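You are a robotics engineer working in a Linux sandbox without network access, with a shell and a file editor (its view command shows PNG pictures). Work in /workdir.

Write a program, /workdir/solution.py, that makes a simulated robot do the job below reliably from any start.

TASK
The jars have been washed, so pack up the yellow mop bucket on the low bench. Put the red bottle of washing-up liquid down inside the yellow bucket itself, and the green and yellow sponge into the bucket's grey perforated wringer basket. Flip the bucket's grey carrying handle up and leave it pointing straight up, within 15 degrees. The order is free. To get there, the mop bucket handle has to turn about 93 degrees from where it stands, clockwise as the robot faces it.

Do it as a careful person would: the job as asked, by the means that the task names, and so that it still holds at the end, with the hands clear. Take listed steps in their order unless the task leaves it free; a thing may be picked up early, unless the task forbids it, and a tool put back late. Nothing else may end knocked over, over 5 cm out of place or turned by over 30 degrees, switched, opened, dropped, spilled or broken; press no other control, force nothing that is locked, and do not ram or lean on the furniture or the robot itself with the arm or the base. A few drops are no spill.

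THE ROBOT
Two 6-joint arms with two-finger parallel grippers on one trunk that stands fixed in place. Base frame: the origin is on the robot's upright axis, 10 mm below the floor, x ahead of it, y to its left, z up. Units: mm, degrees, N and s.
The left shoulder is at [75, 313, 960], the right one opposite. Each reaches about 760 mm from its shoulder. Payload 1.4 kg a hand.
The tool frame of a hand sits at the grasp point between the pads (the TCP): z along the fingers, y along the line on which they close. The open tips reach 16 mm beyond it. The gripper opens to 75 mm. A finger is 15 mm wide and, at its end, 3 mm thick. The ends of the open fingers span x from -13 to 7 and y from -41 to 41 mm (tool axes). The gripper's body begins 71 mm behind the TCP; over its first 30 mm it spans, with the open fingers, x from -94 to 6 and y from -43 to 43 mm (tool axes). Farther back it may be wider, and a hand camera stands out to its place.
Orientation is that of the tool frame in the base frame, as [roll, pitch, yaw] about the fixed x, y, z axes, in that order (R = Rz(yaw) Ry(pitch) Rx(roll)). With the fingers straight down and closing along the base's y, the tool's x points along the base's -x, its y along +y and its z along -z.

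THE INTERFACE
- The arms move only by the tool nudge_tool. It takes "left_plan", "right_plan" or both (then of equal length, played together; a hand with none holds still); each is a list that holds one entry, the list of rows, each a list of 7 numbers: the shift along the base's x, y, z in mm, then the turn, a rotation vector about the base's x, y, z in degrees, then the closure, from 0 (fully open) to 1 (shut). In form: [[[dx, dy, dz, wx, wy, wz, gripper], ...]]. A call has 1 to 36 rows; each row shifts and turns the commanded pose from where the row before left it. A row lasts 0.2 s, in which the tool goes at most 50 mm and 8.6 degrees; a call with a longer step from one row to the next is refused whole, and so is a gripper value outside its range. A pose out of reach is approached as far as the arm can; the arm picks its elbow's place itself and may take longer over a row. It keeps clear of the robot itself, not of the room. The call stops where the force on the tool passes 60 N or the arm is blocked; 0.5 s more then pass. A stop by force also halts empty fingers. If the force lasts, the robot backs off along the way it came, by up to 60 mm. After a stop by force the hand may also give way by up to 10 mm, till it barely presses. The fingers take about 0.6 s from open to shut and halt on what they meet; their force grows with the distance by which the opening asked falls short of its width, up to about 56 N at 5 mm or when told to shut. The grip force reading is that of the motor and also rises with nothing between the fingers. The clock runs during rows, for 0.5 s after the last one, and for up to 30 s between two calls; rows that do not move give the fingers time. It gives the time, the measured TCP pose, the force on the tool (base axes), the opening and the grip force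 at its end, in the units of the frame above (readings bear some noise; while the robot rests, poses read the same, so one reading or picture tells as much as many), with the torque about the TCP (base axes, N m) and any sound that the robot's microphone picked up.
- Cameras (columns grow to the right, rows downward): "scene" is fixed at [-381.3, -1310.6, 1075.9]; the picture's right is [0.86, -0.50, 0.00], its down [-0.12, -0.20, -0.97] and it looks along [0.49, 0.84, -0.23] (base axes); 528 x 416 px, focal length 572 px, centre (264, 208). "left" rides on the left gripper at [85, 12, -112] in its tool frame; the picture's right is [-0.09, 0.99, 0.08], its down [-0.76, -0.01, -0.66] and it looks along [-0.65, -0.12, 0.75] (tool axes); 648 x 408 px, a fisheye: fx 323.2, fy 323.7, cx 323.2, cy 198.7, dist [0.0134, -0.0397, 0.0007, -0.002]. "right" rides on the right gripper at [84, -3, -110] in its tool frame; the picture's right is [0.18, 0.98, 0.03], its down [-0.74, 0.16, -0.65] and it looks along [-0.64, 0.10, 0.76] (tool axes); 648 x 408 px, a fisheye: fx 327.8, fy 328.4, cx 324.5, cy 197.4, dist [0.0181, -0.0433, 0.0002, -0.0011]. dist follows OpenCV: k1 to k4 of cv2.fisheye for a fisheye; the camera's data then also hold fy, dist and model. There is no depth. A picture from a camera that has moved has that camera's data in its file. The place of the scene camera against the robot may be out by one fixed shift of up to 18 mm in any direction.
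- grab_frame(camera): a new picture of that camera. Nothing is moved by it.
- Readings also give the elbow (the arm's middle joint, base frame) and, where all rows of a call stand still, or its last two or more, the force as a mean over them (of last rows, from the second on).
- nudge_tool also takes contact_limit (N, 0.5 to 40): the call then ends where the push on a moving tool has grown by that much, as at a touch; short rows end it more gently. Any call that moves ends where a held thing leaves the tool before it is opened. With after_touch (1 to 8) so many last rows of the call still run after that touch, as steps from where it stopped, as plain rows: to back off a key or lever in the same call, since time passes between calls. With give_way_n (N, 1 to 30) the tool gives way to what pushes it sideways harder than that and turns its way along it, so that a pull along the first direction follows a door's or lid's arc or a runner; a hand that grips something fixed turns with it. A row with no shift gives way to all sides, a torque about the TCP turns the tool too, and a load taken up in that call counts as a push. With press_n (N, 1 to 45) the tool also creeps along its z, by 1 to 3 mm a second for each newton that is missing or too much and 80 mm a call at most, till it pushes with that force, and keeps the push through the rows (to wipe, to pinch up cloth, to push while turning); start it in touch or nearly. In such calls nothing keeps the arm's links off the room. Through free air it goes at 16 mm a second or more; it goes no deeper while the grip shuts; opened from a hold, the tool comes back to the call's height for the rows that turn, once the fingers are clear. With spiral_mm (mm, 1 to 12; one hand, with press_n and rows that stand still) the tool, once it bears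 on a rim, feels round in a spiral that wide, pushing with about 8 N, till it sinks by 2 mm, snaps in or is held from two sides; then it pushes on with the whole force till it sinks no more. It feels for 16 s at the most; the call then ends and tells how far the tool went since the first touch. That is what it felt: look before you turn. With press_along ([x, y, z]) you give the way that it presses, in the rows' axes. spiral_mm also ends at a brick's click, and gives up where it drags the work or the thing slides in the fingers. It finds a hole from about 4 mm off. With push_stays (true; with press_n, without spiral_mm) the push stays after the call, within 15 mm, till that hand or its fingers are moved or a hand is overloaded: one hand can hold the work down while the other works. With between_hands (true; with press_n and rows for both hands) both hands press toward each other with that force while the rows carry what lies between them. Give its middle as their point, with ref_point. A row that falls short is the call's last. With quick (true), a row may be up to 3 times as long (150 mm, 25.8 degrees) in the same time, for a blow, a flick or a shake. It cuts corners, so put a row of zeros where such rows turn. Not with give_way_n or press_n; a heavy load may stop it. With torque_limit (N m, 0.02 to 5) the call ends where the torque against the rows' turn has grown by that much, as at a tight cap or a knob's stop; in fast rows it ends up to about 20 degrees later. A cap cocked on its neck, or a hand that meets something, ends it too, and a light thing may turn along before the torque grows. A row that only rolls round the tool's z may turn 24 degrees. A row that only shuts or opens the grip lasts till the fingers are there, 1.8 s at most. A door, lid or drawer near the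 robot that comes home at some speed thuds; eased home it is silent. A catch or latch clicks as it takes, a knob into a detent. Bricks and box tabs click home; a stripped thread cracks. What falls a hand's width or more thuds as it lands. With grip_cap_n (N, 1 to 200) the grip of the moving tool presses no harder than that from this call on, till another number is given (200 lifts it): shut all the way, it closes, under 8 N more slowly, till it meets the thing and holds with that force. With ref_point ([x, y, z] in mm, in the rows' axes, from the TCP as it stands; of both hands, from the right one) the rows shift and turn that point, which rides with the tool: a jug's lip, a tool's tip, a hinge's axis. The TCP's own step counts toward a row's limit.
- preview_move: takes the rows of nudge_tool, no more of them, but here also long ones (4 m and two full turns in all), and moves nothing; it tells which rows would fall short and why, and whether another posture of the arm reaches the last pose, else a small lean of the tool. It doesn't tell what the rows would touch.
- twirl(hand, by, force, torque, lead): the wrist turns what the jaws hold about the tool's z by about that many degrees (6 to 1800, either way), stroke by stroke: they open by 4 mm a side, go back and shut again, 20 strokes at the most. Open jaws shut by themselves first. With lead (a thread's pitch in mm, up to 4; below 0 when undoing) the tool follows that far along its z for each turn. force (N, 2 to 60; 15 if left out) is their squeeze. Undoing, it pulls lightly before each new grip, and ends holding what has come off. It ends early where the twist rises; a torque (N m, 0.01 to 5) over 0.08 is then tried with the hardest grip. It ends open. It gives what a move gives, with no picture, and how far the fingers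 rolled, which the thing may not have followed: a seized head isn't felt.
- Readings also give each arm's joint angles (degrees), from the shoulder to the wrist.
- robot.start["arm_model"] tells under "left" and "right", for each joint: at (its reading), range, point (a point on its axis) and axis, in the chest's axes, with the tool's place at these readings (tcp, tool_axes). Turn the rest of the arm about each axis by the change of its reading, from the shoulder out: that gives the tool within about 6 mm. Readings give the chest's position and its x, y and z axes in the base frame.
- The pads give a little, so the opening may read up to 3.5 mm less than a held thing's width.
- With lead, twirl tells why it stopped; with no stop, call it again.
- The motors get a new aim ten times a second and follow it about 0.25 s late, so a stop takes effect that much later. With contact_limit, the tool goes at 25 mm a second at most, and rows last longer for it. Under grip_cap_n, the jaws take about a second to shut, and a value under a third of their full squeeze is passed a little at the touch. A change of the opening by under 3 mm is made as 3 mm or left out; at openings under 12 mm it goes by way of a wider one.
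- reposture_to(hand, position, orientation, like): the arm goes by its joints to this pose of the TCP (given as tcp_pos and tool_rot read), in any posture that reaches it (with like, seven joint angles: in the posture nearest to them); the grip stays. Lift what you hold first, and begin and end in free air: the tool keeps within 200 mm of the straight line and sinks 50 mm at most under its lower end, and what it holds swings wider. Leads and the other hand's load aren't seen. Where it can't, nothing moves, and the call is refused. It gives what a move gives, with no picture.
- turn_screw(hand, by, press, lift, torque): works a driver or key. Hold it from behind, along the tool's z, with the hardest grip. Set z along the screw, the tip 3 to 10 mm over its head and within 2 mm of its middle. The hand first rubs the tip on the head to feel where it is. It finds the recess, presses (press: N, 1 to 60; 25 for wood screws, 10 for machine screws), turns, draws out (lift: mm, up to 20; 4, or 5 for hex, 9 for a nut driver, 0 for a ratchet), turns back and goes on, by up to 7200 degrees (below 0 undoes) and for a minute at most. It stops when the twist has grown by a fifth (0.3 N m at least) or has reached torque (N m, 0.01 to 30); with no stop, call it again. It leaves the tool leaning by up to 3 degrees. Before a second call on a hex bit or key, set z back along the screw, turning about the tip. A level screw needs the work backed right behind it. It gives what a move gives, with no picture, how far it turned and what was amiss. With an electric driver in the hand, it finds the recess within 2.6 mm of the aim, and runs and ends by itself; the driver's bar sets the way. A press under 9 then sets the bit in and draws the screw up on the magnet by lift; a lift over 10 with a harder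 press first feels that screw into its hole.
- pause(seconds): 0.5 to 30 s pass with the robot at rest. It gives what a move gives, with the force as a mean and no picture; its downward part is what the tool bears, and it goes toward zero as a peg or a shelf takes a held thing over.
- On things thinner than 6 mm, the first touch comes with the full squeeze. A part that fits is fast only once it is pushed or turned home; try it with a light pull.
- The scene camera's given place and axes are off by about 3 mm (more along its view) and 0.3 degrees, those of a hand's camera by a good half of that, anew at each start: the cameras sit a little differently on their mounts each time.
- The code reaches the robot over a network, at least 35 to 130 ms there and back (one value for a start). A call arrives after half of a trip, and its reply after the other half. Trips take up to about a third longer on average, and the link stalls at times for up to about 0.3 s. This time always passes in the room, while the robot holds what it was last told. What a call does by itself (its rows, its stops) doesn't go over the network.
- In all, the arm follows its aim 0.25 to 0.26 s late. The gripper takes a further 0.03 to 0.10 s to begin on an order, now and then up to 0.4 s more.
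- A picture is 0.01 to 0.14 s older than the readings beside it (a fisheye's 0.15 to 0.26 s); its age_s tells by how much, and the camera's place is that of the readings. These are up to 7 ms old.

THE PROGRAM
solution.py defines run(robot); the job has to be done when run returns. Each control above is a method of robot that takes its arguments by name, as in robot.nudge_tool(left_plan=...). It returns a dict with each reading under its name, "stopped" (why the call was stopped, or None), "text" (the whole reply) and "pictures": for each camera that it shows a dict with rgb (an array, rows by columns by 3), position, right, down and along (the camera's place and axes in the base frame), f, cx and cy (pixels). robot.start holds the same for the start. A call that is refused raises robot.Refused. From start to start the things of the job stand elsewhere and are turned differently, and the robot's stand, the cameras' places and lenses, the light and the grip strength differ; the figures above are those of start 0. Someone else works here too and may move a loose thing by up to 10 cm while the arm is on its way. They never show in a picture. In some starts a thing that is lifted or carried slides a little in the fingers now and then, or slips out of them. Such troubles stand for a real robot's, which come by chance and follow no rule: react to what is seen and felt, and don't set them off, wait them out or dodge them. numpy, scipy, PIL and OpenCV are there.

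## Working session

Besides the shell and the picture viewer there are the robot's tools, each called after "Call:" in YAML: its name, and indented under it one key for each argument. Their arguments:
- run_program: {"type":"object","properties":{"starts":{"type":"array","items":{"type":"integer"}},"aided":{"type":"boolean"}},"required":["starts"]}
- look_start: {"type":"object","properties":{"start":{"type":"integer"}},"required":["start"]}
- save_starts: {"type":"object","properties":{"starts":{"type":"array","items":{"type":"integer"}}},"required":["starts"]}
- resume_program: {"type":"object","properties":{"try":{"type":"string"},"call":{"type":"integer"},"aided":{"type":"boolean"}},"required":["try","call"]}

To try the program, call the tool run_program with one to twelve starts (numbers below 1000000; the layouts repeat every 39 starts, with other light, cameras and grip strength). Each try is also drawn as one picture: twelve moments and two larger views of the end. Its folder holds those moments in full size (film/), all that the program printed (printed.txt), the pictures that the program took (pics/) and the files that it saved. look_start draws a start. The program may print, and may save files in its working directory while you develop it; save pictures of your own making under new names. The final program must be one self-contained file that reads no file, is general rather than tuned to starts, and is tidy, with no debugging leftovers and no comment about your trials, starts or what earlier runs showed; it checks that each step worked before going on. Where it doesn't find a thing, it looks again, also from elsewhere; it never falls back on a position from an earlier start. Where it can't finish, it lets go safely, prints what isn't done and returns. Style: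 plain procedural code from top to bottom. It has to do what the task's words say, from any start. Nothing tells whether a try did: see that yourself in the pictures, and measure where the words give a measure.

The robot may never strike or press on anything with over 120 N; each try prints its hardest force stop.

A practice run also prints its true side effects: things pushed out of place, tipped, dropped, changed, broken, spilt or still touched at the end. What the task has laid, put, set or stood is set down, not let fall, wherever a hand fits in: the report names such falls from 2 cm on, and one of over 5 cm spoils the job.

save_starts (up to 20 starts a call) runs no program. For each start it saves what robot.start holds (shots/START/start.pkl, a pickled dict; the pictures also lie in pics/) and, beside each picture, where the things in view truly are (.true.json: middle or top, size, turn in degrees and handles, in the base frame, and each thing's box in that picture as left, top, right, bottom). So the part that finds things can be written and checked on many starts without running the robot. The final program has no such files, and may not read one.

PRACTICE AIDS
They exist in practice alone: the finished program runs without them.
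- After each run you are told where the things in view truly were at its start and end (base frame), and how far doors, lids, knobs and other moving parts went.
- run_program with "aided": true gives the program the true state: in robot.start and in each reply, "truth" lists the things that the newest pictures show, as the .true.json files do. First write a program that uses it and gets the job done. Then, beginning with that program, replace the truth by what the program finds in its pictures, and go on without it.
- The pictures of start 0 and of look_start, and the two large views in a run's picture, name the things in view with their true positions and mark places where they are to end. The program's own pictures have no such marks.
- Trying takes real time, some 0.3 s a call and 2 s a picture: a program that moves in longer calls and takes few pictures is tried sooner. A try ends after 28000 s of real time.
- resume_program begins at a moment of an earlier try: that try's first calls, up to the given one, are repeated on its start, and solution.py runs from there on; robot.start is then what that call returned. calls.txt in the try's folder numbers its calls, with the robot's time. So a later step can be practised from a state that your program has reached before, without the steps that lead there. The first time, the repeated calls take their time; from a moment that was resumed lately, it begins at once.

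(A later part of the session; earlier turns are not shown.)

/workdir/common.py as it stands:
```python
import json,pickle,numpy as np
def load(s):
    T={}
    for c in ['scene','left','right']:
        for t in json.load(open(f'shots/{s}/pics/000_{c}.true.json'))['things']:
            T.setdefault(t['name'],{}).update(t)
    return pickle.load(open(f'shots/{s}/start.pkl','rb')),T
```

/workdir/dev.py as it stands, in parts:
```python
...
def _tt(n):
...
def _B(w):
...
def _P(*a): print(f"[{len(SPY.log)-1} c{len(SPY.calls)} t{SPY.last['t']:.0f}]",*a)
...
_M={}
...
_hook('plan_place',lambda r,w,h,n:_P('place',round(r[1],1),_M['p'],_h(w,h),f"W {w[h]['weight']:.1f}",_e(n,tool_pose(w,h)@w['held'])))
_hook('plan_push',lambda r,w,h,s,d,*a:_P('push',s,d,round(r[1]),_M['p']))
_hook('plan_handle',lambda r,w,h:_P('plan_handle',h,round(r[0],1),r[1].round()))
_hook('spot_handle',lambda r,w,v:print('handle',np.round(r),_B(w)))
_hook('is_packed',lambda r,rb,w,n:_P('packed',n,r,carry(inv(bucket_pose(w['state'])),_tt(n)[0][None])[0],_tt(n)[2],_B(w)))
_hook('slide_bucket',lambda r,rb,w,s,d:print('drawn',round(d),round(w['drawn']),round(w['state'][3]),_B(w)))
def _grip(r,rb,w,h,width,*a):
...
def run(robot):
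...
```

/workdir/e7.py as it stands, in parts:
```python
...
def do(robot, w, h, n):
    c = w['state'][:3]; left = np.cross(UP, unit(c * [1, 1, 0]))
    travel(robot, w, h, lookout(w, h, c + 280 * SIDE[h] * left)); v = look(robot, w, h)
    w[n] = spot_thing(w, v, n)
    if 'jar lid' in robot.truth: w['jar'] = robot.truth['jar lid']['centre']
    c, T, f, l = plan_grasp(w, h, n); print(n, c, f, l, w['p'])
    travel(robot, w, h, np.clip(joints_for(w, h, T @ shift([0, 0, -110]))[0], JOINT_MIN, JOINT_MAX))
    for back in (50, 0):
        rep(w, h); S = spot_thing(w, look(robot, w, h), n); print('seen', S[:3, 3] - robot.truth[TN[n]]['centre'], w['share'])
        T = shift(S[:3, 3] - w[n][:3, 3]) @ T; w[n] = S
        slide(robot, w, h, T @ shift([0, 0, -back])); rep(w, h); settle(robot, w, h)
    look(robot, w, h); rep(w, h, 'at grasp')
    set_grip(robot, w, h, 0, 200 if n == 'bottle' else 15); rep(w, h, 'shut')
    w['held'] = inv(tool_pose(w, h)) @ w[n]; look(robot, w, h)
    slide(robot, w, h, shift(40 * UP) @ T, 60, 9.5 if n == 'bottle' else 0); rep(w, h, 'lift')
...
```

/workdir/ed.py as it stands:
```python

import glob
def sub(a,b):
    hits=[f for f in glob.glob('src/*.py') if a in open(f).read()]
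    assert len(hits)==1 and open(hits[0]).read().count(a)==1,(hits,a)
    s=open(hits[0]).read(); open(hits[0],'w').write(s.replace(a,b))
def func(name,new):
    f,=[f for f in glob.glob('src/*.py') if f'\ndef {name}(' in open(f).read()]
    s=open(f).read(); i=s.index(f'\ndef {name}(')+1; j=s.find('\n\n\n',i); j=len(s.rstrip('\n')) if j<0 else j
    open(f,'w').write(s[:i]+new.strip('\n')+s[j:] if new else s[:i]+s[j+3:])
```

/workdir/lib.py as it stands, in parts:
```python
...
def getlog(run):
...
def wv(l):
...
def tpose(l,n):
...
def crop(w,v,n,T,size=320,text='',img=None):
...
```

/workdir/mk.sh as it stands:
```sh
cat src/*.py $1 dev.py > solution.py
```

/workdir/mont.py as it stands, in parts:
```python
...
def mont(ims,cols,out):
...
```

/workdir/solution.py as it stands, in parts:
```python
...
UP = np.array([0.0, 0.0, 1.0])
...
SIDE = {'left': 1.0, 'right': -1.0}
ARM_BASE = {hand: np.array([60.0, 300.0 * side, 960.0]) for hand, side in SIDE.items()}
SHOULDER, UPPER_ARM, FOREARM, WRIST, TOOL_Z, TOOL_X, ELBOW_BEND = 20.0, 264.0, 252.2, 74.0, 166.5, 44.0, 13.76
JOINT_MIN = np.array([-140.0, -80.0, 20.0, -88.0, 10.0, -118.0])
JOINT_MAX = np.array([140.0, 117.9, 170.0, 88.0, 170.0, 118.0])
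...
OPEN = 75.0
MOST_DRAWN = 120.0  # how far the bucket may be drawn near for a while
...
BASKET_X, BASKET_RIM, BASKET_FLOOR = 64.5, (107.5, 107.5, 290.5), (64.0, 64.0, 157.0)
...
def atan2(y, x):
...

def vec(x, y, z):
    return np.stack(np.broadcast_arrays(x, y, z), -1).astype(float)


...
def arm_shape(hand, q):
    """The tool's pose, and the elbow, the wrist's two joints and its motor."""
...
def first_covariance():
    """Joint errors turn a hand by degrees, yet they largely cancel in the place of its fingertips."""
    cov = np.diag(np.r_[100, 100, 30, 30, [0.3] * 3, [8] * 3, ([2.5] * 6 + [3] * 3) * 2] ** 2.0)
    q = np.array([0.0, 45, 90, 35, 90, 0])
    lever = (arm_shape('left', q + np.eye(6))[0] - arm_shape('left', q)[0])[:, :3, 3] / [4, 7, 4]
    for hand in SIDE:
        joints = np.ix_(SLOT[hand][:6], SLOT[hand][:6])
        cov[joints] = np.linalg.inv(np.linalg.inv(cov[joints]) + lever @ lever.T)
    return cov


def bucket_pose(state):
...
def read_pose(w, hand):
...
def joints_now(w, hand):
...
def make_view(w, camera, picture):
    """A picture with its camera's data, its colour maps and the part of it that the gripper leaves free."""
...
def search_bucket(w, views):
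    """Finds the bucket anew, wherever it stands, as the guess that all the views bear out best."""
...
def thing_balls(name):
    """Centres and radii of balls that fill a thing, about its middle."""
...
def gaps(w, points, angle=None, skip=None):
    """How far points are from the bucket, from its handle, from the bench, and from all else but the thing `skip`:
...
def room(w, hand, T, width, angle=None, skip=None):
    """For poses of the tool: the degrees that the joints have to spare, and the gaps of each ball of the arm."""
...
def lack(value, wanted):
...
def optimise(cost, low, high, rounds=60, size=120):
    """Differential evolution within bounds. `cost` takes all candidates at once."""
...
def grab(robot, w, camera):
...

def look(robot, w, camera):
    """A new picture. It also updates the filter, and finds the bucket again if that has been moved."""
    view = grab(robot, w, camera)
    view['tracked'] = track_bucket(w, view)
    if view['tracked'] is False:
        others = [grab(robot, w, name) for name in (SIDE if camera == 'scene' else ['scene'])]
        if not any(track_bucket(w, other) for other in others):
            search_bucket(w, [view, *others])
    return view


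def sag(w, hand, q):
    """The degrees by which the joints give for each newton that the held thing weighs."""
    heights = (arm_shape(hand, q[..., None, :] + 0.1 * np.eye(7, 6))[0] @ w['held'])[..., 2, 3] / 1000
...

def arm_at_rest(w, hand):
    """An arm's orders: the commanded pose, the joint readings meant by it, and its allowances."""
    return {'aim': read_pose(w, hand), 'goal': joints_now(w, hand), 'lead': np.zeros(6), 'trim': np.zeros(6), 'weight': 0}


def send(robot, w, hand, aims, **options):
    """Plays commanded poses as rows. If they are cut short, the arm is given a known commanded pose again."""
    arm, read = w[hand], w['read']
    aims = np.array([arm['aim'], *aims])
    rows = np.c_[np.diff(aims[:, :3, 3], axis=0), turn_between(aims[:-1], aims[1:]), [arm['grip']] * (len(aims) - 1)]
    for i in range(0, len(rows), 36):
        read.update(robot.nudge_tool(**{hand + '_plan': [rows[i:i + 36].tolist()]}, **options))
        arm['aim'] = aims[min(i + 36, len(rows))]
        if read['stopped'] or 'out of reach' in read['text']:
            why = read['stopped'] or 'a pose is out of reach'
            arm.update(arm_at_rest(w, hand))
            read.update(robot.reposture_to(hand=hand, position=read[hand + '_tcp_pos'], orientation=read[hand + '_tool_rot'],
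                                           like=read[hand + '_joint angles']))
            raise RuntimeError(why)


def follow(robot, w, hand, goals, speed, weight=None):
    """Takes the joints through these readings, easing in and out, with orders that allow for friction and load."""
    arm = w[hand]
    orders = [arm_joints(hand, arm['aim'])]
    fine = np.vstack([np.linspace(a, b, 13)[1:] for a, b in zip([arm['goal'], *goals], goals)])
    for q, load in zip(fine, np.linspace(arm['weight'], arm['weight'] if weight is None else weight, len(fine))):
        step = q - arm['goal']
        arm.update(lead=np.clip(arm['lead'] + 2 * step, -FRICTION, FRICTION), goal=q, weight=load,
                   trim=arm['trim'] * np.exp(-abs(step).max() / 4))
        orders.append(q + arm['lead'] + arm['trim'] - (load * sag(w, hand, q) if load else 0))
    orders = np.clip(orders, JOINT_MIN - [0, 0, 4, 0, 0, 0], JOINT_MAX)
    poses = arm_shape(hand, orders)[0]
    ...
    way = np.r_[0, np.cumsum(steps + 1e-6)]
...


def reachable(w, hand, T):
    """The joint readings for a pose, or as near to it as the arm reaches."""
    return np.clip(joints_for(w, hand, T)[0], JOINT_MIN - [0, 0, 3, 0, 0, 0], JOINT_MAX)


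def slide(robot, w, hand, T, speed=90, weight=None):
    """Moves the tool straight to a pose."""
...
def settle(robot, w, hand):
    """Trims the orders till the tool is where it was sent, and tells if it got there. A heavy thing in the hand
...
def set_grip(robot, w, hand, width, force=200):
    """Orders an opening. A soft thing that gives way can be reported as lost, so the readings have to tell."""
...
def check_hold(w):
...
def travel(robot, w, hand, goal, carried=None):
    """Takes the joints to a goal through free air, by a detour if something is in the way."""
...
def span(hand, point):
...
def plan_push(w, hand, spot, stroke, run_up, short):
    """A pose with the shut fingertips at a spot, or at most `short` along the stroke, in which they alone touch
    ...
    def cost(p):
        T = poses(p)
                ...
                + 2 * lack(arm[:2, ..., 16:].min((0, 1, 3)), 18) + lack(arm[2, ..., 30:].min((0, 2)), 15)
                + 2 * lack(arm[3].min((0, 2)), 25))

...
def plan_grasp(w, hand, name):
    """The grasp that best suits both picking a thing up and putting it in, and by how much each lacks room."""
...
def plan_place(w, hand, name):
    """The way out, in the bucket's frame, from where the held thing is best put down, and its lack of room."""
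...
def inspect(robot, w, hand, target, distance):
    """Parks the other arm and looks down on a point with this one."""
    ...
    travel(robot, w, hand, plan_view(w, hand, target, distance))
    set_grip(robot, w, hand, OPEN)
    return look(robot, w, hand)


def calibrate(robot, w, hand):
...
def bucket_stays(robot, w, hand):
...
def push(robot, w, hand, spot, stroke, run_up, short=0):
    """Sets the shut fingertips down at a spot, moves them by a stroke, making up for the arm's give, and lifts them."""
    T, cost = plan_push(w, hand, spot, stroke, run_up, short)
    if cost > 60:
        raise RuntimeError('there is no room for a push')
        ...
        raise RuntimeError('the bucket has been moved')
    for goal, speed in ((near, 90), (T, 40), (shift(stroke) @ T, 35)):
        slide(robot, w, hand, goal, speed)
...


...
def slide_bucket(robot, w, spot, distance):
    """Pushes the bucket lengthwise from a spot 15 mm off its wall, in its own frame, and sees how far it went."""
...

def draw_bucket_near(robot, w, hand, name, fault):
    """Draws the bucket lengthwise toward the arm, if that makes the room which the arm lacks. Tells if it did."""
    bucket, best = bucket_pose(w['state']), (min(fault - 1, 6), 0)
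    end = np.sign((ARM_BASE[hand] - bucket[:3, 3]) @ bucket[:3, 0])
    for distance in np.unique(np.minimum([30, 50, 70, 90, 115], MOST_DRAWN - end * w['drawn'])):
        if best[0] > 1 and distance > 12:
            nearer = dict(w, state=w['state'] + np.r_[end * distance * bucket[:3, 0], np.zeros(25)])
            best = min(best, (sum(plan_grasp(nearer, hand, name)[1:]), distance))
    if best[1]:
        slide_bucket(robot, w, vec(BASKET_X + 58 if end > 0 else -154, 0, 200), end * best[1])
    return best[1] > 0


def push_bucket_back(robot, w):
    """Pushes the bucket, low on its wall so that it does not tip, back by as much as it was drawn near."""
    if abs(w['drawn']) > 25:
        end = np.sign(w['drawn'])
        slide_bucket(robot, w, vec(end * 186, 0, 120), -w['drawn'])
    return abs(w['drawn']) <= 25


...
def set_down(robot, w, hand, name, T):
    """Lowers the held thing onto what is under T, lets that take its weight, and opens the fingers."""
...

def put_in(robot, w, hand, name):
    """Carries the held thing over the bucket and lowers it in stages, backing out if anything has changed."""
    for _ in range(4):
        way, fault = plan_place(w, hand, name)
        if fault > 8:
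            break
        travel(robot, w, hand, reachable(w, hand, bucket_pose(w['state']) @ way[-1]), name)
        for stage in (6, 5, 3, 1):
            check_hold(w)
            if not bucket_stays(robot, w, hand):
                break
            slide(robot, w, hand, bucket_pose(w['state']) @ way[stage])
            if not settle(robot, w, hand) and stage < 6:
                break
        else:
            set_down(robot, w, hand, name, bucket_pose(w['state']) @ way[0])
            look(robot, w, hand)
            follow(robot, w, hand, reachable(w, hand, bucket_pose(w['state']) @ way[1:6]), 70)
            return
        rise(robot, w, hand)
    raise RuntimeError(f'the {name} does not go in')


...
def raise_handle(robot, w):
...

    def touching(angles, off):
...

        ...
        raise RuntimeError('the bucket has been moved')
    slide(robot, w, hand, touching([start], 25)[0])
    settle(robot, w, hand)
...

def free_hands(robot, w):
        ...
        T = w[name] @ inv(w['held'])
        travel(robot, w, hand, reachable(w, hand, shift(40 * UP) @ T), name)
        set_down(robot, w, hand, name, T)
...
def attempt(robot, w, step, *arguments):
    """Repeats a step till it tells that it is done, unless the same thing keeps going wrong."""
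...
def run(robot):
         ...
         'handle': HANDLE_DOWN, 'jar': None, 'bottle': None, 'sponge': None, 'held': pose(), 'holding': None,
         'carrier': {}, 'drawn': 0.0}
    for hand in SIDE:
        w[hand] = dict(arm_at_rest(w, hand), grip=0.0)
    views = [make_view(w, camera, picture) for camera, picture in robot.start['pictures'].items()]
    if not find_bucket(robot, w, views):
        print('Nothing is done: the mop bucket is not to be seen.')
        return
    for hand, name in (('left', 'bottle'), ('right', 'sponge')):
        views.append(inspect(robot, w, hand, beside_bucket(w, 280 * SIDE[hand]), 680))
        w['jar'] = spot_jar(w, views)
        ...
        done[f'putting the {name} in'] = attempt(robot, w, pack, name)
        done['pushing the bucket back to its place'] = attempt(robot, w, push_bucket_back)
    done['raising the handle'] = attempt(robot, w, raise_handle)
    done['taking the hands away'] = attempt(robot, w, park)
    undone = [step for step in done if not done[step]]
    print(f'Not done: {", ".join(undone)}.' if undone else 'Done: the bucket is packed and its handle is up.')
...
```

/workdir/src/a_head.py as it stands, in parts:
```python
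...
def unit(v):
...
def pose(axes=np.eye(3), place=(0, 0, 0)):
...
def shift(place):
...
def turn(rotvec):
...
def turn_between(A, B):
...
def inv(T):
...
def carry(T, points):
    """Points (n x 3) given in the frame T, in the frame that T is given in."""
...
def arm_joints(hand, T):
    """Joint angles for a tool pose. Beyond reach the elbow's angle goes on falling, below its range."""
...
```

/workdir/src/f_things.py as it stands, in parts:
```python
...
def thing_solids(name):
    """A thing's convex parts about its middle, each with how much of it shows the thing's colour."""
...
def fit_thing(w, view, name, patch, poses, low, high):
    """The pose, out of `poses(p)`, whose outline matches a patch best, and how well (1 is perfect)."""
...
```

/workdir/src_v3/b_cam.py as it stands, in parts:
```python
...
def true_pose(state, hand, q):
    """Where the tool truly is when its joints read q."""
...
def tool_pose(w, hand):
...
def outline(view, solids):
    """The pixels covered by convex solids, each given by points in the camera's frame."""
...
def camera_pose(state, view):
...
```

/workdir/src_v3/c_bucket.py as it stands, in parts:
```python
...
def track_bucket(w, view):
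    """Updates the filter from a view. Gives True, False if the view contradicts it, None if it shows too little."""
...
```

```bash
cd /workdir; export OMP_NUM_THREADS=1 OPENBLAS_NUM_THREADS=1; cat > t37.py <<'E'
from lib import *
from multiprocessing import Pool
np.set_printoptions(precision=0)
n=sys.argv[2]
def one(run):
    L=getlog(run);C=pickle.load(open(f'runs/{run}/calls.pkl','rb'))
    for i,l in enumerate(L):
        if l['tag'].endswith('put_in/bucket_stays') and l['cam']!='scene' and l['w']['holding'][1]==n:
            w,v=wv(l);h=l['cam'];track_bucket(w,v);E=tool_pose(w,h)@w['held']
            A=L[i-1]['w'][h]['aim'];mx=0
            for _,kw,r in C[int(L[i-1]['tag'].split()[0][1:]):int(l['tag'].split()[0][1:])]:
                for row in kw.get(h+'_plan',[[]])[0]:
                    A=pose((turn(row[3:6])@A)[:3,:3],A[:3,3]+row[:3]);mx=max(mx,np.degrees(np.arccos((true_pose(w['state'],h,arm_joints(h,A))@w['held'])[2,2])))
            cov=outline(v,[carry(inv(camera_pose(w['state'],v))@E,p) for _,p in thing_solids(n)])*v['free']
            T0=tool_pose(w,h);sl=np.array([6,3,8,25] if n=='bottle' else [15,4,15,30])
            T,m=fit_thing(w,v,n,np.argwhere(cov)[:,::-1],lambda p:T0@shift(p[:,:3])@turn(p[:,3:]*[0,1,0])@w['held'],-sl,sl)
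            c=np.array(l['truth'][{'bottle':'washing-up liquid'}.get(n,n)]['centre'])
            d=inv(T0)@T@inv(w['held'])
            return f"{run[1:3]}_{run[9:]} max{mx:.0f} m{m:.2f} {d[:3,3]} {turn_between(pose(),d)[1]:.0f} err {(E[:3,3]-c)} -> {(T[:3,3]-c)} tilt {np.degrees(np.arccos(T[2,2])):.0f}/{tpose(l,n)[1]}",crop(w,v,n,T,240,run[9:])
if __name__=='__main__':
    R=[r for r in Pool(2).map(one,[os.path.basename(r) for r in sorted(glob.glob('runs/'+sys.argv[1]))]) if r]
    for t,_ in R: print(' '.join(t.split()))
    mont([im for _,im in R],6,f'v/{n}.png')
E
python t37.py '020*' bottle; python t37.py '020*' sponge;  python -c "
import cv2,numpy as np
cv2.imwrite('v/a.png',np.vstack([cv2.imread('v/bottle.png'),cv2.imread('v/sponge.png')]))"
```

```text
20_0 max53 m0.89 [-6. -2. 8.] 13 err [25. -7. -2.] -> [15. -7. -1.] tilt 11/5
20_1 max41 m0.91 [-4. -1. 4.] 9 err [9. 2. 4.] -> [1. 1. 5.] tilt 10/1
20_12 max38 m0.96 [-4. -1. 8.] 11 err [19. -0. 9.] -> [10. -2. 7.] tilt 9/6
20_2 max32 m0.98 [-0. -1. -7.] 3 err [ 7. 0. -2.] -> [-1. -1. 4.] tilt 2/1
20_3 max31 m0.99 [-5. 1. 6.] 5 err [6. 1. 3.] -> [6. 3. 1.] tilt 4/1
20_34 max31 m0.92 [-1. -1. 8.] -8 err [-11. -8. 15.] -> [ 5. -8. 9.] tilt 10/9
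20_4 max37 m0.77 [-2. -3. 8.] 22 err [32. 3. 6.] -> [5. 4. 8.] tilt 21/8
20_5 max46 m0.96 [-6. -3. 8.] 8 err [-1. -1. 7.] -> [-3. -4. 5.] tilt 6/1
20_6 max36 m0.96 [-3. -1. 6.] 10 err [ 4. -3. -4.] -> [-5. -1. -6.] tilt 8/2
20_7 max71 m0.98 [-6. -2. 8.] 15 err [9. 9. 5.] -> [-2. 2. 4.] tilt 13/10
20_8 max27 m0.98 [-2. -3. 5.] 2 err [-3. 2. 2.] -> [-2. -1. -1.] tilt 2/1
20_9 max30 m0.98 [ 1. -0. 0.] 1 err [ 1. 0. 11.] -> [-1. -0. 10.] tilt 0/1
20_0 max25 m0.74 [ 15. 4. -15.] 2 err [ 1. -10. 2.] -> [-19. -12. 10.] tilt 27/35.0
20_1 max48 m0.77 [ 9. 0. -6.] -5 err [ 8. -2. 14.] -> [14. -6. 23.] tilt 24/37.0
20_12 max22 m0.70 [ 6. 1. -7.] 7 err [-6. -3. 3.] -> [-14. -9. 6.] tilt 30/33.0
20_2 max68 m0.90 [15. -1. 15.] 9 err [-11. -1. 12.] -> [-12. -3. -7.] tilt 50/49.0
20_3 max26 m0.99 [-6. 0. 14.] -5 err [-6. -2. 8.] -> [-0. 3. -3.] tilt 16/25.0
20_34 max59 m0.59 [10. -2. -3.] 4 err [-3. 0. 6.] -> [ -9. -10. 3.] tilt 29/35.0
20_4 max29 m0.93 [ 5. -2. -6.] 2 err [ 4. 10. 9.] -> [ 1. 14. 15.] tilt 27/34.0
20_5 max35 m0.91 [-0. 1. 7.] 3 err [-11. -5. 10.] -> [-9. -1. 5.] tilt 30/40.0
20_6 max57 m0.91 [15. -1. 15.] 16 err [-7. 2. 12.] -> [-12. -1. -6.] tilt 39/50.0
20_7 max66 m0.98 [11. -2. 15.] 16 err [-11. 4. 14.] -> [-12. -1. -1.] tilt 46/49.0
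20_8 max18 m0.59 [ 3. 2. 12.] 6 err [ 1. 5. -2.] -> [ 0. 6. -16.] tilt 25/30.0
20_9 max25 m0.64 [ 4. -4. -1.] 5 err [-8. -1. 12.] -> [-12. -6. 9.] tilt 30/36.0
```

View /workdir/v/a.png

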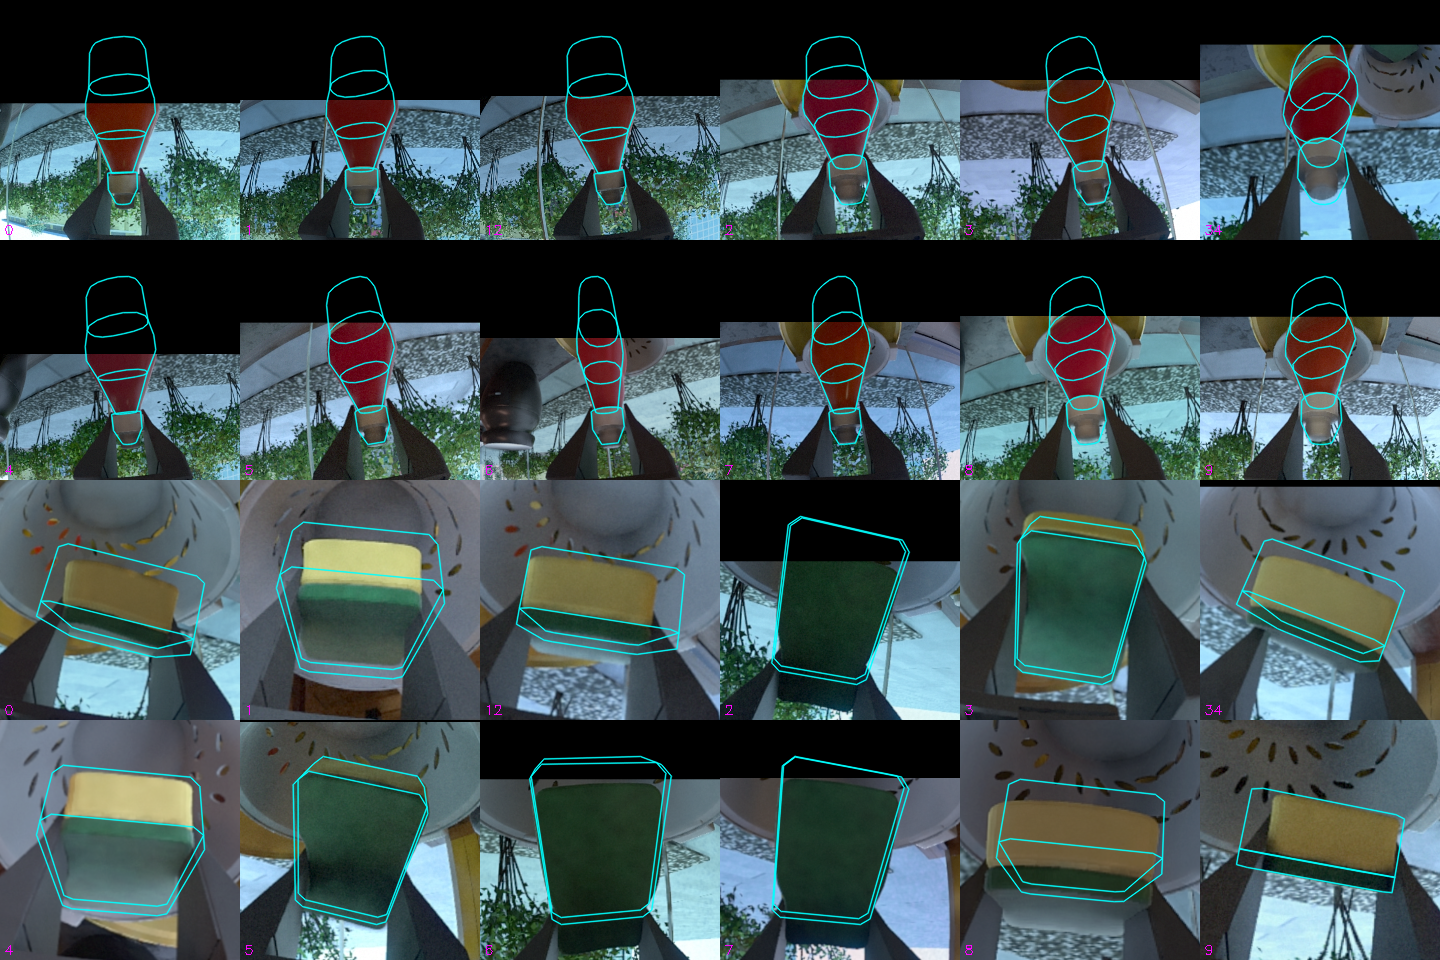

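```bash
cd /workdir; export OMP_NUM_THREADS=1 OPENBLAS_NUM_THREADS=1; cat > t38.py <<'E'
from lib import *
from multiprocessing import Pool
np.set_printoptions(precision=0)
n='bottle'
def one(run):
    L=getlog(run)
    for i,l in enumerate(L):
        if l['tag'].endswith('put_in/bucket_stays') and l['cam']=='scene' and l['w']['holding'][1]==n:
            w,v=wv(l);h=w['holding'][0];track_bucket(w,v);T0=tool_pose(w,h);E=T0@w['held']
            eye=camera_pose(w['state'],v)
            cov=outline(v,[carry(inv(eye)@E,p) for _,p in thing_solids(n)])*v['free']
            sl=np.array([14,14,22])
            T,m=fit_thing(w,v,n,np.argwhere(cov)[:,::-1],lambda p:shift(p[:,:2]@eye[:3,:2].T)@T0@turn(p[:,2:]*[0,1,0])@w['held'],-sl,sl)
            c=np.array(l['truth']['washing-up liquid']['centre'])
            d=inv(T0)@T@inv(w['held'])
            return f"{run[1:3]}_{run[9:]} cos{abs(T0[:3,1]@unit((E-eye)[:3,3])):.1f} m{m:.2f} {d[:3,3]} {turn_between(pose(),d)[1]:.0f} err {(E[:3,3]-c)} -> {(T[:3,3]-c)} tilt {np.degrees(np.arccos(T[2,2])):.0f}/{tpose(l,n)[1]}",crop(w,v,n,T,200,run[9:])
if __name__=='__main__':
    R=[r for r in Pool(2).map(one,[os.path.basename(r) for a in sys.argv[1:] for r in sorted(glob.glob('runs/'+a))]) if r]
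    for t,_ in R: print(' '.join(t.split()))
    mont([im for _,im in R],9,f'v/a.png')
E
python t38.py '020*' '019*'
```

```text
20_0 cos0.9 m0.60 [13. 1. -2.] 3 err [25. -7. -2.] -> [ 11. -3. -10.] tilt 1/5
20_1 cos0.1 m0.78 [ 2. 20. 1.] 9 err [9. 2. 4.] -> [-8. 21. 4.] tilt 10/1
20_12 cos0.8 m0.71 [16. -2. 0.] 7 err [20. -1. 12.] -> [-2. -5. 0.] tilt 5/6
20_2 cos0.9 m0.77 [ 2. -4. -7.] -2 err [ 6. 1. -2.] -> [ 4. -3. 3.] tilt 2/1
20_3 cos0.2 m0.81 [ 5. 19. -1.] 11 err [6. 1. 3.] -> [-21. 10. 2.] tilt 10/1
20_34 cos1.0 m0.79 [ 3. 3. 13.] -6 err [-12. -8. 14.] -> [-1. -5. 2.] tilt 8/9
20_4 cos0.9 m0.69 [14. -1. 5.] 9 err [32. 3. 6.] -> [11. 5. -6.] tilt 8/8
20_5 cos0.0 m0.70 [ 9. -7. -8.] 22 err [-1. -2. 7.] -> [-46. -8. 14.] tilt 21/1
20_6 cos0.1 m0.84 [ 6. 6. -6.] -14 err [ 4. -3. -4.] -> [19. -2. 1.] tilt 16/2
20_7 cos0.7 m0.57 [ 6. -3. 8.] 11 err [10. 9. 5.] -> [-5. -0. -4.] tilt 9/10
20_8 cos0.2 m0.80 [ 3. -20. 2.] -20 err [-3. 2. 2.] -> [ 22. -22. 4.] tilt 20/1
20_9 cos0.2 m0.80 [ 7. -18. -3.] -8 err [ 1. -0. 11.] -> [ 8. -17. 10.] tilt 8/1
19_10 cos0.0 m0.92 [-4. -8. 4.] 22 err [ 9. -10. -4.] -> [-15. -26. 2.] tilt 21/2
19_11 cos0.5 m0.72 [ 0. 10. -7.] -8 err [ 4. -9. 1.] -> [-2. 2. 7.] tilt 9/3
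19_22 cos0.8 m0.81 [ 2. -2. -2.] -2 err [-3. 0. 2.] -> [-3. -1. 3.] tilt 3/1
19_29 cos0.2 m0.87 [ 7. 17. 1.] -22 err [ 5. 8. 13.] -> [ 31. -12. 15.] tilt 23/0
19_34 cos0.5 m0.77 [ 3. -7. 9.] -2 err [ 4. 2. 11.] -> [-3. 0. 2.] tilt 3/3
```

View /workdir/v/a.png

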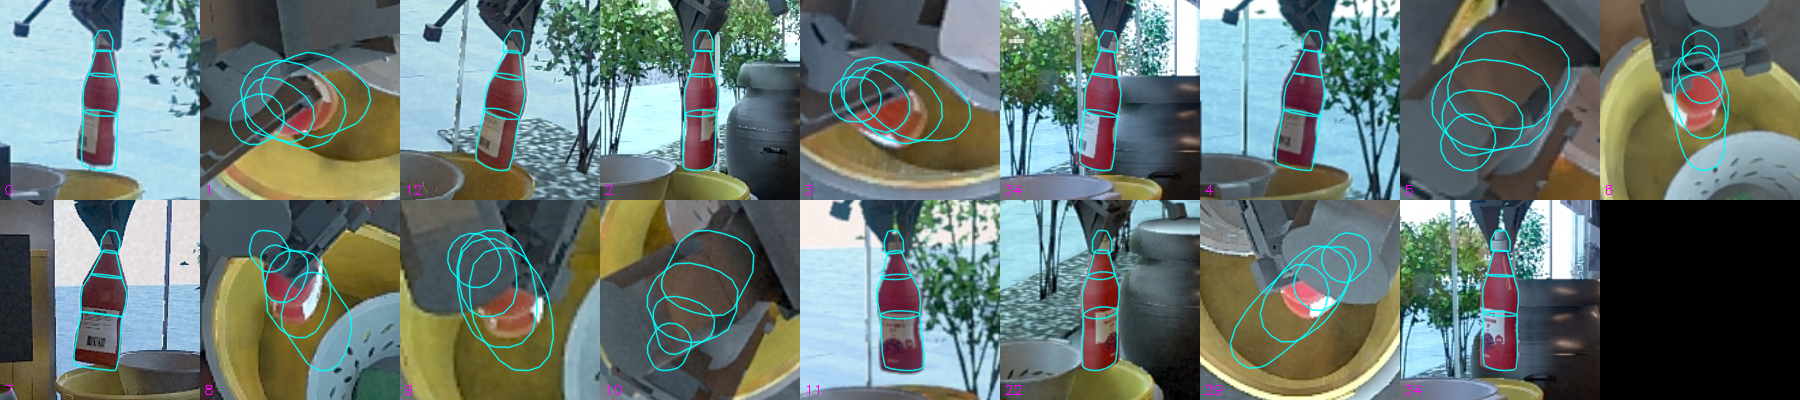

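```bash
cd /workdir; export OMP_NUM_THREADS=1 OPENBLAS_NUM_THREADS=1; cat > e1.py <<'E'
from ed import *
sub("[-140.0, -80.0, 20.0,","[-140.0, -80.0, 22.0,")
sub("orders = np.clip(orders, JOINT_MIN - [0, 0, 4, 0, 0, 0], JOINT_MAX)","orders = np.clip(orders, JOINT_MIN, JOINT_MAX)")
sub("JOINT_MIN - [0, 0, 3, 0, 0, 0], JOINT_MAX)","JOINT_MIN, JOINT_MAX)")
func('look','''def look(robot, w, camera):
    """A new picture. It also updates the filter, and finds the bucket again if that has been moved. Unless a hand
    may have done that, the bucket now belongs where it is."""
    view, before = grab(robot, w, camera), w['state'][:3].copy()
    view['tracked'] = track_bucket(w, view)
    if view['tracked'] is False:
        others = [grab(robot, w, name) for name in (SIDE if camera == 'scene' else ['scene'])]
        if not any(track_bucket(w, other) for other in others):
            search_bucket(w, [view, *others])
    if not w['touching']:
        w['home'] = w['home'] + w['state'][:3] - before
    return view
''')
func('arm_at_rest','''def reset_arm(robot, w, hand):
    """Orders an arm to where it is, with its elbow bent the right way, so that its commanded pose is known.
    `goal` is what the joints are meant to read; `lead` and `trim` are added to it against friction."""
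    q = np.clip(joints_now(w, hand), JOINT_MIN + 3, JOINT_MAX - 0.5)
    aim, like = arm_shape(hand, q)[0], list(w['read'][hand + '_joint angles'])
    like[1], like[3], like[4] = q[1:4].tolist()
    angles = Rotation.from_matrix(aim[:3, :3]).as_euler('xyz', degrees=True)
    w[hand].update(aim=read_pose(w, hand), goal=q, lead=np.zeros(6), trim=np.zeros(6), weight=0)
    with suppress(robot.Refused):
        w['read'].update(robot.reposture_to(hand=hand, position=aim[:3, 3].tolist(), orientation=angles.tolist(), like=like))
        w[hand]['aim'] = aim
''')
func('send','''def send(robot, w, hand, aims, **options):
    """Plays commanded poses as rows."""
    arm, read = w[hand], w['read']
    aims = np.array([arm['aim'], *aims])
    rows = np.c_[np.diff(aims[:, :3, 3], axis=0), turn_between(aims[:-1], aims[1:]), [arm['grip']] * (len(aims) - 1)]
    for i in range(0, len(rows), 36):
        read.update(robot.nudge_tool(**{hand + '_plan': [rows[i:i + 36].tolist()]}, **options))
        arm['aim'] = aims[min(i + 36, len(rows))]
        if read['stopped'] or 'out of reach' in read['text']:
            why = read['stopped'] or 'a pose is out of reach'
            reset_arm(robot, w, hand)
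            raise RuntimeError(why)
''')
sub('''    arm = w[hand]
    orders = [arm_joints''','''    arm = w[hand]
    if w['read'][hand + '_joint angles'][3] < ELBOW_BEND + 2:
        reset_arm(robot, w, hand)
    orders = [arm_joints''')
func('travel','''def travel(robot, w, hand, goal):
    """Takes the joints to a goal through free air, by a detour if something is in the way. The bottle is kept
    upright, or it would swivel between the fingers."""
    start, width = w[hand]['goal'], w['read'][hand + '_width']
    carried = w['holding'][1] if w['holding'] and w['holding'][0] == hand else None

    def least_gap(T):
        least = room(w, hand, T, width, skip=carried)[1].min(-1)
        if carried:
            points, radii = thing_balls(carried)
            least = np.minimum(least, (gaps(w, carry(T @ w['held'], points), skip=carried) - radii).min(-1))
        return least

    def path(via):
        corners = start, via[:, :6], via[:, 6:], goal
        q = np.concatenate([np.linspace(a, b, 9)[1:] for a, b in zip(corners, corners[1:])])
        if carried == 'bottle':
            T = true_pose(w['state'], hand, q[:-1])
            axis = (T @ w['held'])[..., :3, 2]
            righted = turn(unit(np.cross(axis, UP)) * tilt_of(axis)[..., None]) @ T
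            q[:-1] = reachable(w, hand, pose(righted[..., :3, :3], T[..., :3, 3]))
        return q

    def judge(via):
        q = path(via)
        T = true_pose(w['state'], hand, q)
        from_ends = np.linalg.norm((T[:, :, None] - ends)[..., :3, 3], axis=-1)
        least, wanted = least_gap(T), (end_gaps[:, None, None] - 3 + 0.25 * from_ends).min(-1)
        near, tight = (lack(least, np.minimum(wanted, margin)) for margin in (45, 18))
        near[0] += (carried == 'bottle') * lack(5, tilt_of((T @ w['held'])[..., :3, 2]))
        strides = np.diff(q, axis=0, prepend=np.broadcast_to(start, q[:1].shape)) * [1, 1, 0.8, 0.5, 0.4, 0.25]
        return (near + 5 * tight).sum((0, 1)) + np.sqrt((strides ** 2).sum((0, 2))), near.max(), tight.max()

    ends = true_pose(w['state'], hand, np.array([start, goal]))
    end_gaps, via = least_gap(ends), np.linspace(start, goal, 4)[1:3]
    if judge(via.reshape(1, 12))[1] > 0:
        bounds = np.clip(via + np.outer([-1, 1], [25, 55, 45, 45, 25, 30])[:, None], JOINT_MIN + 5, JOINT_MAX - 5)
        via = optimise(lambda p: judge(p)[0], *bounds.reshape(2, 12), 60, 48)[0]
        if judge(via.reshape(1, 12))[2] > 10:
            raise RuntimeError('the arm has no free way')
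    follow(robot, w, hand, path(via.reshape(1, 12))[:, 0], 200)
''')
sub('''def vec(x, y, z):''','''def tilt_of(axis):
    return atan2(np.hypot(axis[..., 0], axis[..., 1]), axis[..., 2])


def vec(x, y, z):''')
sub("shift(40 * UP) @ T), name)","shift(40 * UP) @ T))")
sub('''                + 2 * lack(arm[3].min((0, 2)), 25))''','''                + 2 * lack(arm[3].min((0, 2)), 25) + 0.4 * lack(end[:2, 0, :, 30:].min((0, 2)), 50))''')
sub('''    set_grip(robot, w, hand, OPEN)
    return look(robot, w, hand)''','''    set_grip(robot, w, hand, OPEN)
    view = look(robot, w, hand)
    w['touching'] = False
    return view''')
sub('''    if cost > 60:''','''    if cost > 75:''')
sub('''    for goal, speed in ((near, 90), (T, 40),''','''    w['touching'] = True
    for goal, speed in ((near, 90), (T, 40),''')
sub('''    slide(robot, w, hand, touching([start], 25)[0])''','''    w['touching'] = True
    slide(robot, w, hand, touching([start], 25)[0])''')
func('slide_bucket','''def slide_bucket(robot, w, stroke):
    """Pushes the bucket by its wall or its basket, as low as there is room so that it does not tip."""
    bucket, choices = bucket_pose(w['state']), []
    way, basket = unit(stroke) @ bucket[:3, :3], vec(BASKET_X, 0, 178)
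    wall, push_stroke = way / np.hypot(way[0] / 168, way[1] / 124), stroke + 15 * unit(stroke)
    spots = [120 * UP - wall - 18 * way, basket + 53 * way]
    if 'bottle' not in w['carrier']:
        spots += [178 * UP + wall - 16 * way, basket - 87 * way]
    for spot in spots:
        point = carry(bucket, spot[None])[0]
        for hand in SIDE:
            cost = plan_push(w, hand, point, push_stroke, 30, 0)[1] if span(hand, point) < 650 else np.inf
            choices.append((cost + 0.5 * spot[2] - 0.05 * spot @ way, hand, spot))
    _, hand, spot = min(choices, key=lambda choice: choice[0])
    inspect(robot, w, hand, w['state'][:3] + 200 * UP, 420)
    if np.linalg.norm(w['state'][:3] - bucket[:3, 3]) > 20:
        raise RuntimeError('the bucket has been moved')
    push(robot, w, hand, carry(bucket_pose(w['state']), spot[None])[0], push_stroke, 30)
    w['state'][:3] += stroke
    w['cov'][:4, :4] += np.diag([12.0, 12, 0, 5]) ** 2
    bucket_stays(robot, w, hand)
    inspect(robot, w, hand, w['state'][:3] + 200 * UP, 420)
''')
func('draw_bucket_near','''def draw_bucket_near(robot, w, hand, name, fault):
    """Draws the bucket lengthwise toward the arm, if that makes the room which the arm lacks. Tells if it did."""
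    lengthwise, best = bucket_pose(w['state'])[:3, 0], (min(fault - 1, 6), 0)
    way = np.sign((ARM_BASE[hand] - w['state'][:3]) @ lengthwise) * lengthwise
    for distance in np.unique(np.minimum([30, 50, 70, 90, 115], MOST_DRAWN - (w['state'][:3] - w['home']) @ way)):
        if best[0] > 1 and distance > 12:
            nearer = dict(w, state=w['state'] + np.r_[distance * way, np.zeros(25)])
            best = min(best, (sum(plan_grasp(nearer, hand, name)[1:]), distance))
    if best[1]:
        slide_bucket(robot, w, best[1] * way)
    return best[1] > 0
''')
func('push_bucket_back','''def push_bucket_back(robot, w):
    """Pushes the bucket back if it has been drawn or nudged from its place. Tells if it is there."""
    if np.linalg.norm(w['home'] - w['state'][:3]) > 25:
        slide_bucket(robot, w, (w['home'] - w['state'][:3]) * [1, 1, 0])
    return np.linalg.norm(w['home'] - w['state'][:3]) <= 30
''')
func('put_in','''def put_in(robot, w, hand, name):
    """Carries the held thing over the bucket, lowers it in stages with a check after each, and lets go."""
    for _ in range(3):
        way, fault = plan_place(w, hand, name)
        if fault > 8:
            raise RuntimeError(f'the place for the {name} is out of reach')
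        travel(robot, w, hand, reachable(w, hand, bucket_pose(w['state']) @ way[-1]))
        if bucket_stays(robot, w, hand):
            break
    settle(robot, w, hand)
    w['touching'] = True
    for stage in (5, 3, 1):
        check_hold(w)
        slide(robot, w, hand, bucket_pose(w['state']) @ way[stage])
        if not (settle(robot, w, hand) and bucket_stays(robot, w, hand)):
            raise RuntimeError(f'the {name} does not go in freely')
    set_down(robot, w, hand, name, bucket_pose(w['state']) @ way[0])
    w[name] = None
    look(robot, w, hand)
    follow(robot, w, hand, reachable(w, hand, bucket_pose(w['state']) @ way[1:6]), 70)
''')
sub("'drawn': 0.0}","'touching': False, 'left': {'grip': 0.0}, 'right': {'grip': 0.0}}")
sub('''    for hand in SIDE:
        w[hand] = dict(arm_at_rest(w, hand), grip=0.0)
    views = [make_view(w, camera, picture) for camera, picture in robot.start['pictures'].items()]
''','''    views = [make_view(w, camera, picture) for camera, picture in robot.start['pictures'].items()]
    for hand in SIDE:
        reset_arm(robot, w, hand)
''')
sub('''        return
    for hand, name in''','''        return
    w['home'] = w['state'][:3].copy()
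    for hand, name in''')
sub('''        done['pushing the bucket back to its place'] = attempt(robot, w, push_bucket_back)
    done['raising the handle'] = attempt(robot, w, raise_handle)
''','''        attempt(robot, w, push_bucket_back)
    done['raising the handle'] = attempt(robot, w, raise_handle)
    done['pushing the bucket back to its place'] = attempt(robot, w, push_bucket_back)
''')
d=open('dev.py').read()
d=d.replace("lambda r,rb,w,s,d:print('drawn',round(d),round(w['drawn']),","lambda r,rb,w,s:print('drawn',s,w['state'][:3]-w['home'],")
d=d.replace("lambda r,w,h,s,d,*a:_P('push',s,d,round(r[1]),_M['p'])","lambda r,w,h,s,d,*a:_P('push',h,carry(inv(bucket_pose(w['state'])),s[None])[0].round(),round(r[1]),_M['p'].round(1))")
d=d.replace("lambda r,rb,w,n:_P('packed'","lambda r,rb,w,n:_M.pop('ip') and _P('packed'").replace("_tt(n)[2],_B(w)))","_tt(n)[2],_B(w)),lambda rb,w,n:_M.update(ip=n in w['carrier']))")
open('dev.py','w').write(d)
E
python e1.py; sh mk.sh; grep -n "drawn'\]\|arm_at_rest" solution.py
```

```text
(no output)
```

Call:
run_program:
  starts: [7,9,12,1]
  aided: true

```text
start 7: the program ran to its end; ended at 251 s after 121 calls; force stops 0; side effects: sponge was let fall 3 cm into its place; picture: runs/021_start7/film.png
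truly, at the start (base frame, mm): washing-up liquid middle [324.0, 405.0, 494.0], turned 86.0 degrees; sponge middle [423.0, -121.0, 398.0]; mop bucket top [553.0, 159.0, 539.0], turned 23.0 degrees; mop bucket handle middle [530.0, 48.0, 623.0], turned to 93.0 degrees (shut 93.0, open -93.0)
truly, at the end (base frame, mm): washing-up liquid middle [406.0, 95.0, 498.0], turned 25.0 degrees; sponge middle [556.0, 164.0, 555.0]; mop bucket top [553.0, 160.0, 539.0], turned 24.0 degrees; mop bucket handle middle [494.0, 133.0, 720.0], turned to 1.0 degrees (shut 93.0, open -93.0); jar lid middle [527.0, -487.0, 799.0], turned -52.0 degrees
truly, parts that move: mop bucket handle turns from 93 (shut) to -93 (open) degrees: 93 at the start, 1 to 93 on the way, 1 at the end
Done: the bucket is packed and its handle is up.

start 9: the program ran to its end; ended at 402 s after 177 calls; force stops 0; side effects: none; picture: runs/021_start9/film.png
truly, at the start (base frame, mm): washing-up liquid middle [468.0, 341.0, 490.0], turned -23.0 degrees; mop bucket top [442.0, 52.0, 381.0], turned 6.0 degrees; sponge middle [528.0, -305.0, 394.0]; mop bucket top [597.0, 67.0, 534.0], turned 6.0 degrees; mop bucket handle middle [542.0, -31.0, 619.0], turned to 93.0 degrees (shut 93.0, open -93.0)
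truly, at the end (base frame, mm): washing-up liquid middle [418.0, 64.0, 494.0], turned -59.0 degrees; sponge middle [577.0, 76.0, 561.0]; mop bucket top [586.0, 66.0, 534.0], turned 1.0 degrees; mop bucket handle middle [522.0, 62.0, 716.0], turned to 1.6 degrees (shut 93.0, open -93.0); jar lid middle [553.0, -616.0, 794.0], turned -123.0 degrees
truly, parts that move: mop bucket handle turns from 93 (shut) to -93 (open) degrees: 93 at the start, 1.6 to 93 on the way, 1.6 at the end
Done: the bucket is packed and its handle is up.

start 12: the program ran to its end; ended at 381 s after 166 calls; force stops 0; side effects: none; picture: runs/021_start12/film.png
truly, at the start (base frame, mm): washing-up liquid middle [342.0, 364.0, 495.0], turned 151.0 degrees; sponge middle [396.0, -144.0, 399.0]; mop bucket top [479.0, 94.0, 540.0], turned 179.0 degrees; mop bucket handle middle [545.0, 186.0, 624.0], turned to 93.0 degrees (shut 93.0, open -93.0)
truly, at the end (base frame, mm): washing-up liquid middle [628.0, 67.0, 499.0], turned 78.0 degrees; sponge middle [451.0, 99.0, 556.0]; mop bucket top [455.0, 102.0, 540.0], turned 175.0 degrees; mop bucket handle middle [520.0, 97.0, 722.0], turned to 0.3 degrees (shut 93.0, open -93.0); jar lid middle [510.0, -564.0, 800.0], turned -40.0 degrees
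truly, parts that move: mop bucket handle turns from 93 (shut) to -93 (open) degrees: 93 at the start, 0.3 to 93 on the way, 0.3 at the end
! 73 left hand out of reach, approached as far as the arm can: row 1 (row 1: the arm is st
Done: the bucket is packed and its handle is up.

start 1: the program ran to its end; ended at 527 s after 238 calls; force stops 0; side effects: sponge was let fall 4 cm into its place; picture: runs/021_start1/film.png
truly, at the start (base frame, mm): washing-up liquid middle [491.0, 268.0, 489.0], turned -114.0 degrees; mop bucket top [663.0, 34.0, 381.0], turned -178.0 degrees; sponge middle [371.0, -186.0, 393.0]; mop bucket top [508.0, 29.0, 534.0], turned -178.0 degrees; mop bucket handle middle [570.0, 124.0, 618.0], turned to 93.0 degrees (shut 93.0, open -93.0); jar lid middle [532.0, -499.0, 794.0], turned -104.0 degrees
truly, at the end (base frame, mm): washing-up liquid middle [651.0, 80.0, 493.0], turned -55.0 degrees; sponge middle [493.0, 30.0, 550.0]; mop bucket top [491.0, 37.0, 534.0], turned -174.0 degrees; mop bucket handle middle [556.0, 46.0, 715.0], turned to 1.1 degrees (shut 93.0, open -93.0); jar lid middle [532.0, -499.0, 794.0], turned -104.0 degrees
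truly, parts that move: mop bucket handle turns from 93 (shut) to -93 (open) degrees: 93 at the start, 1.1 to 93 on the way, 1.1 at the end
Mishap: the bottle does not go in freely
Done: the bucket is packed and its handle is up.
```

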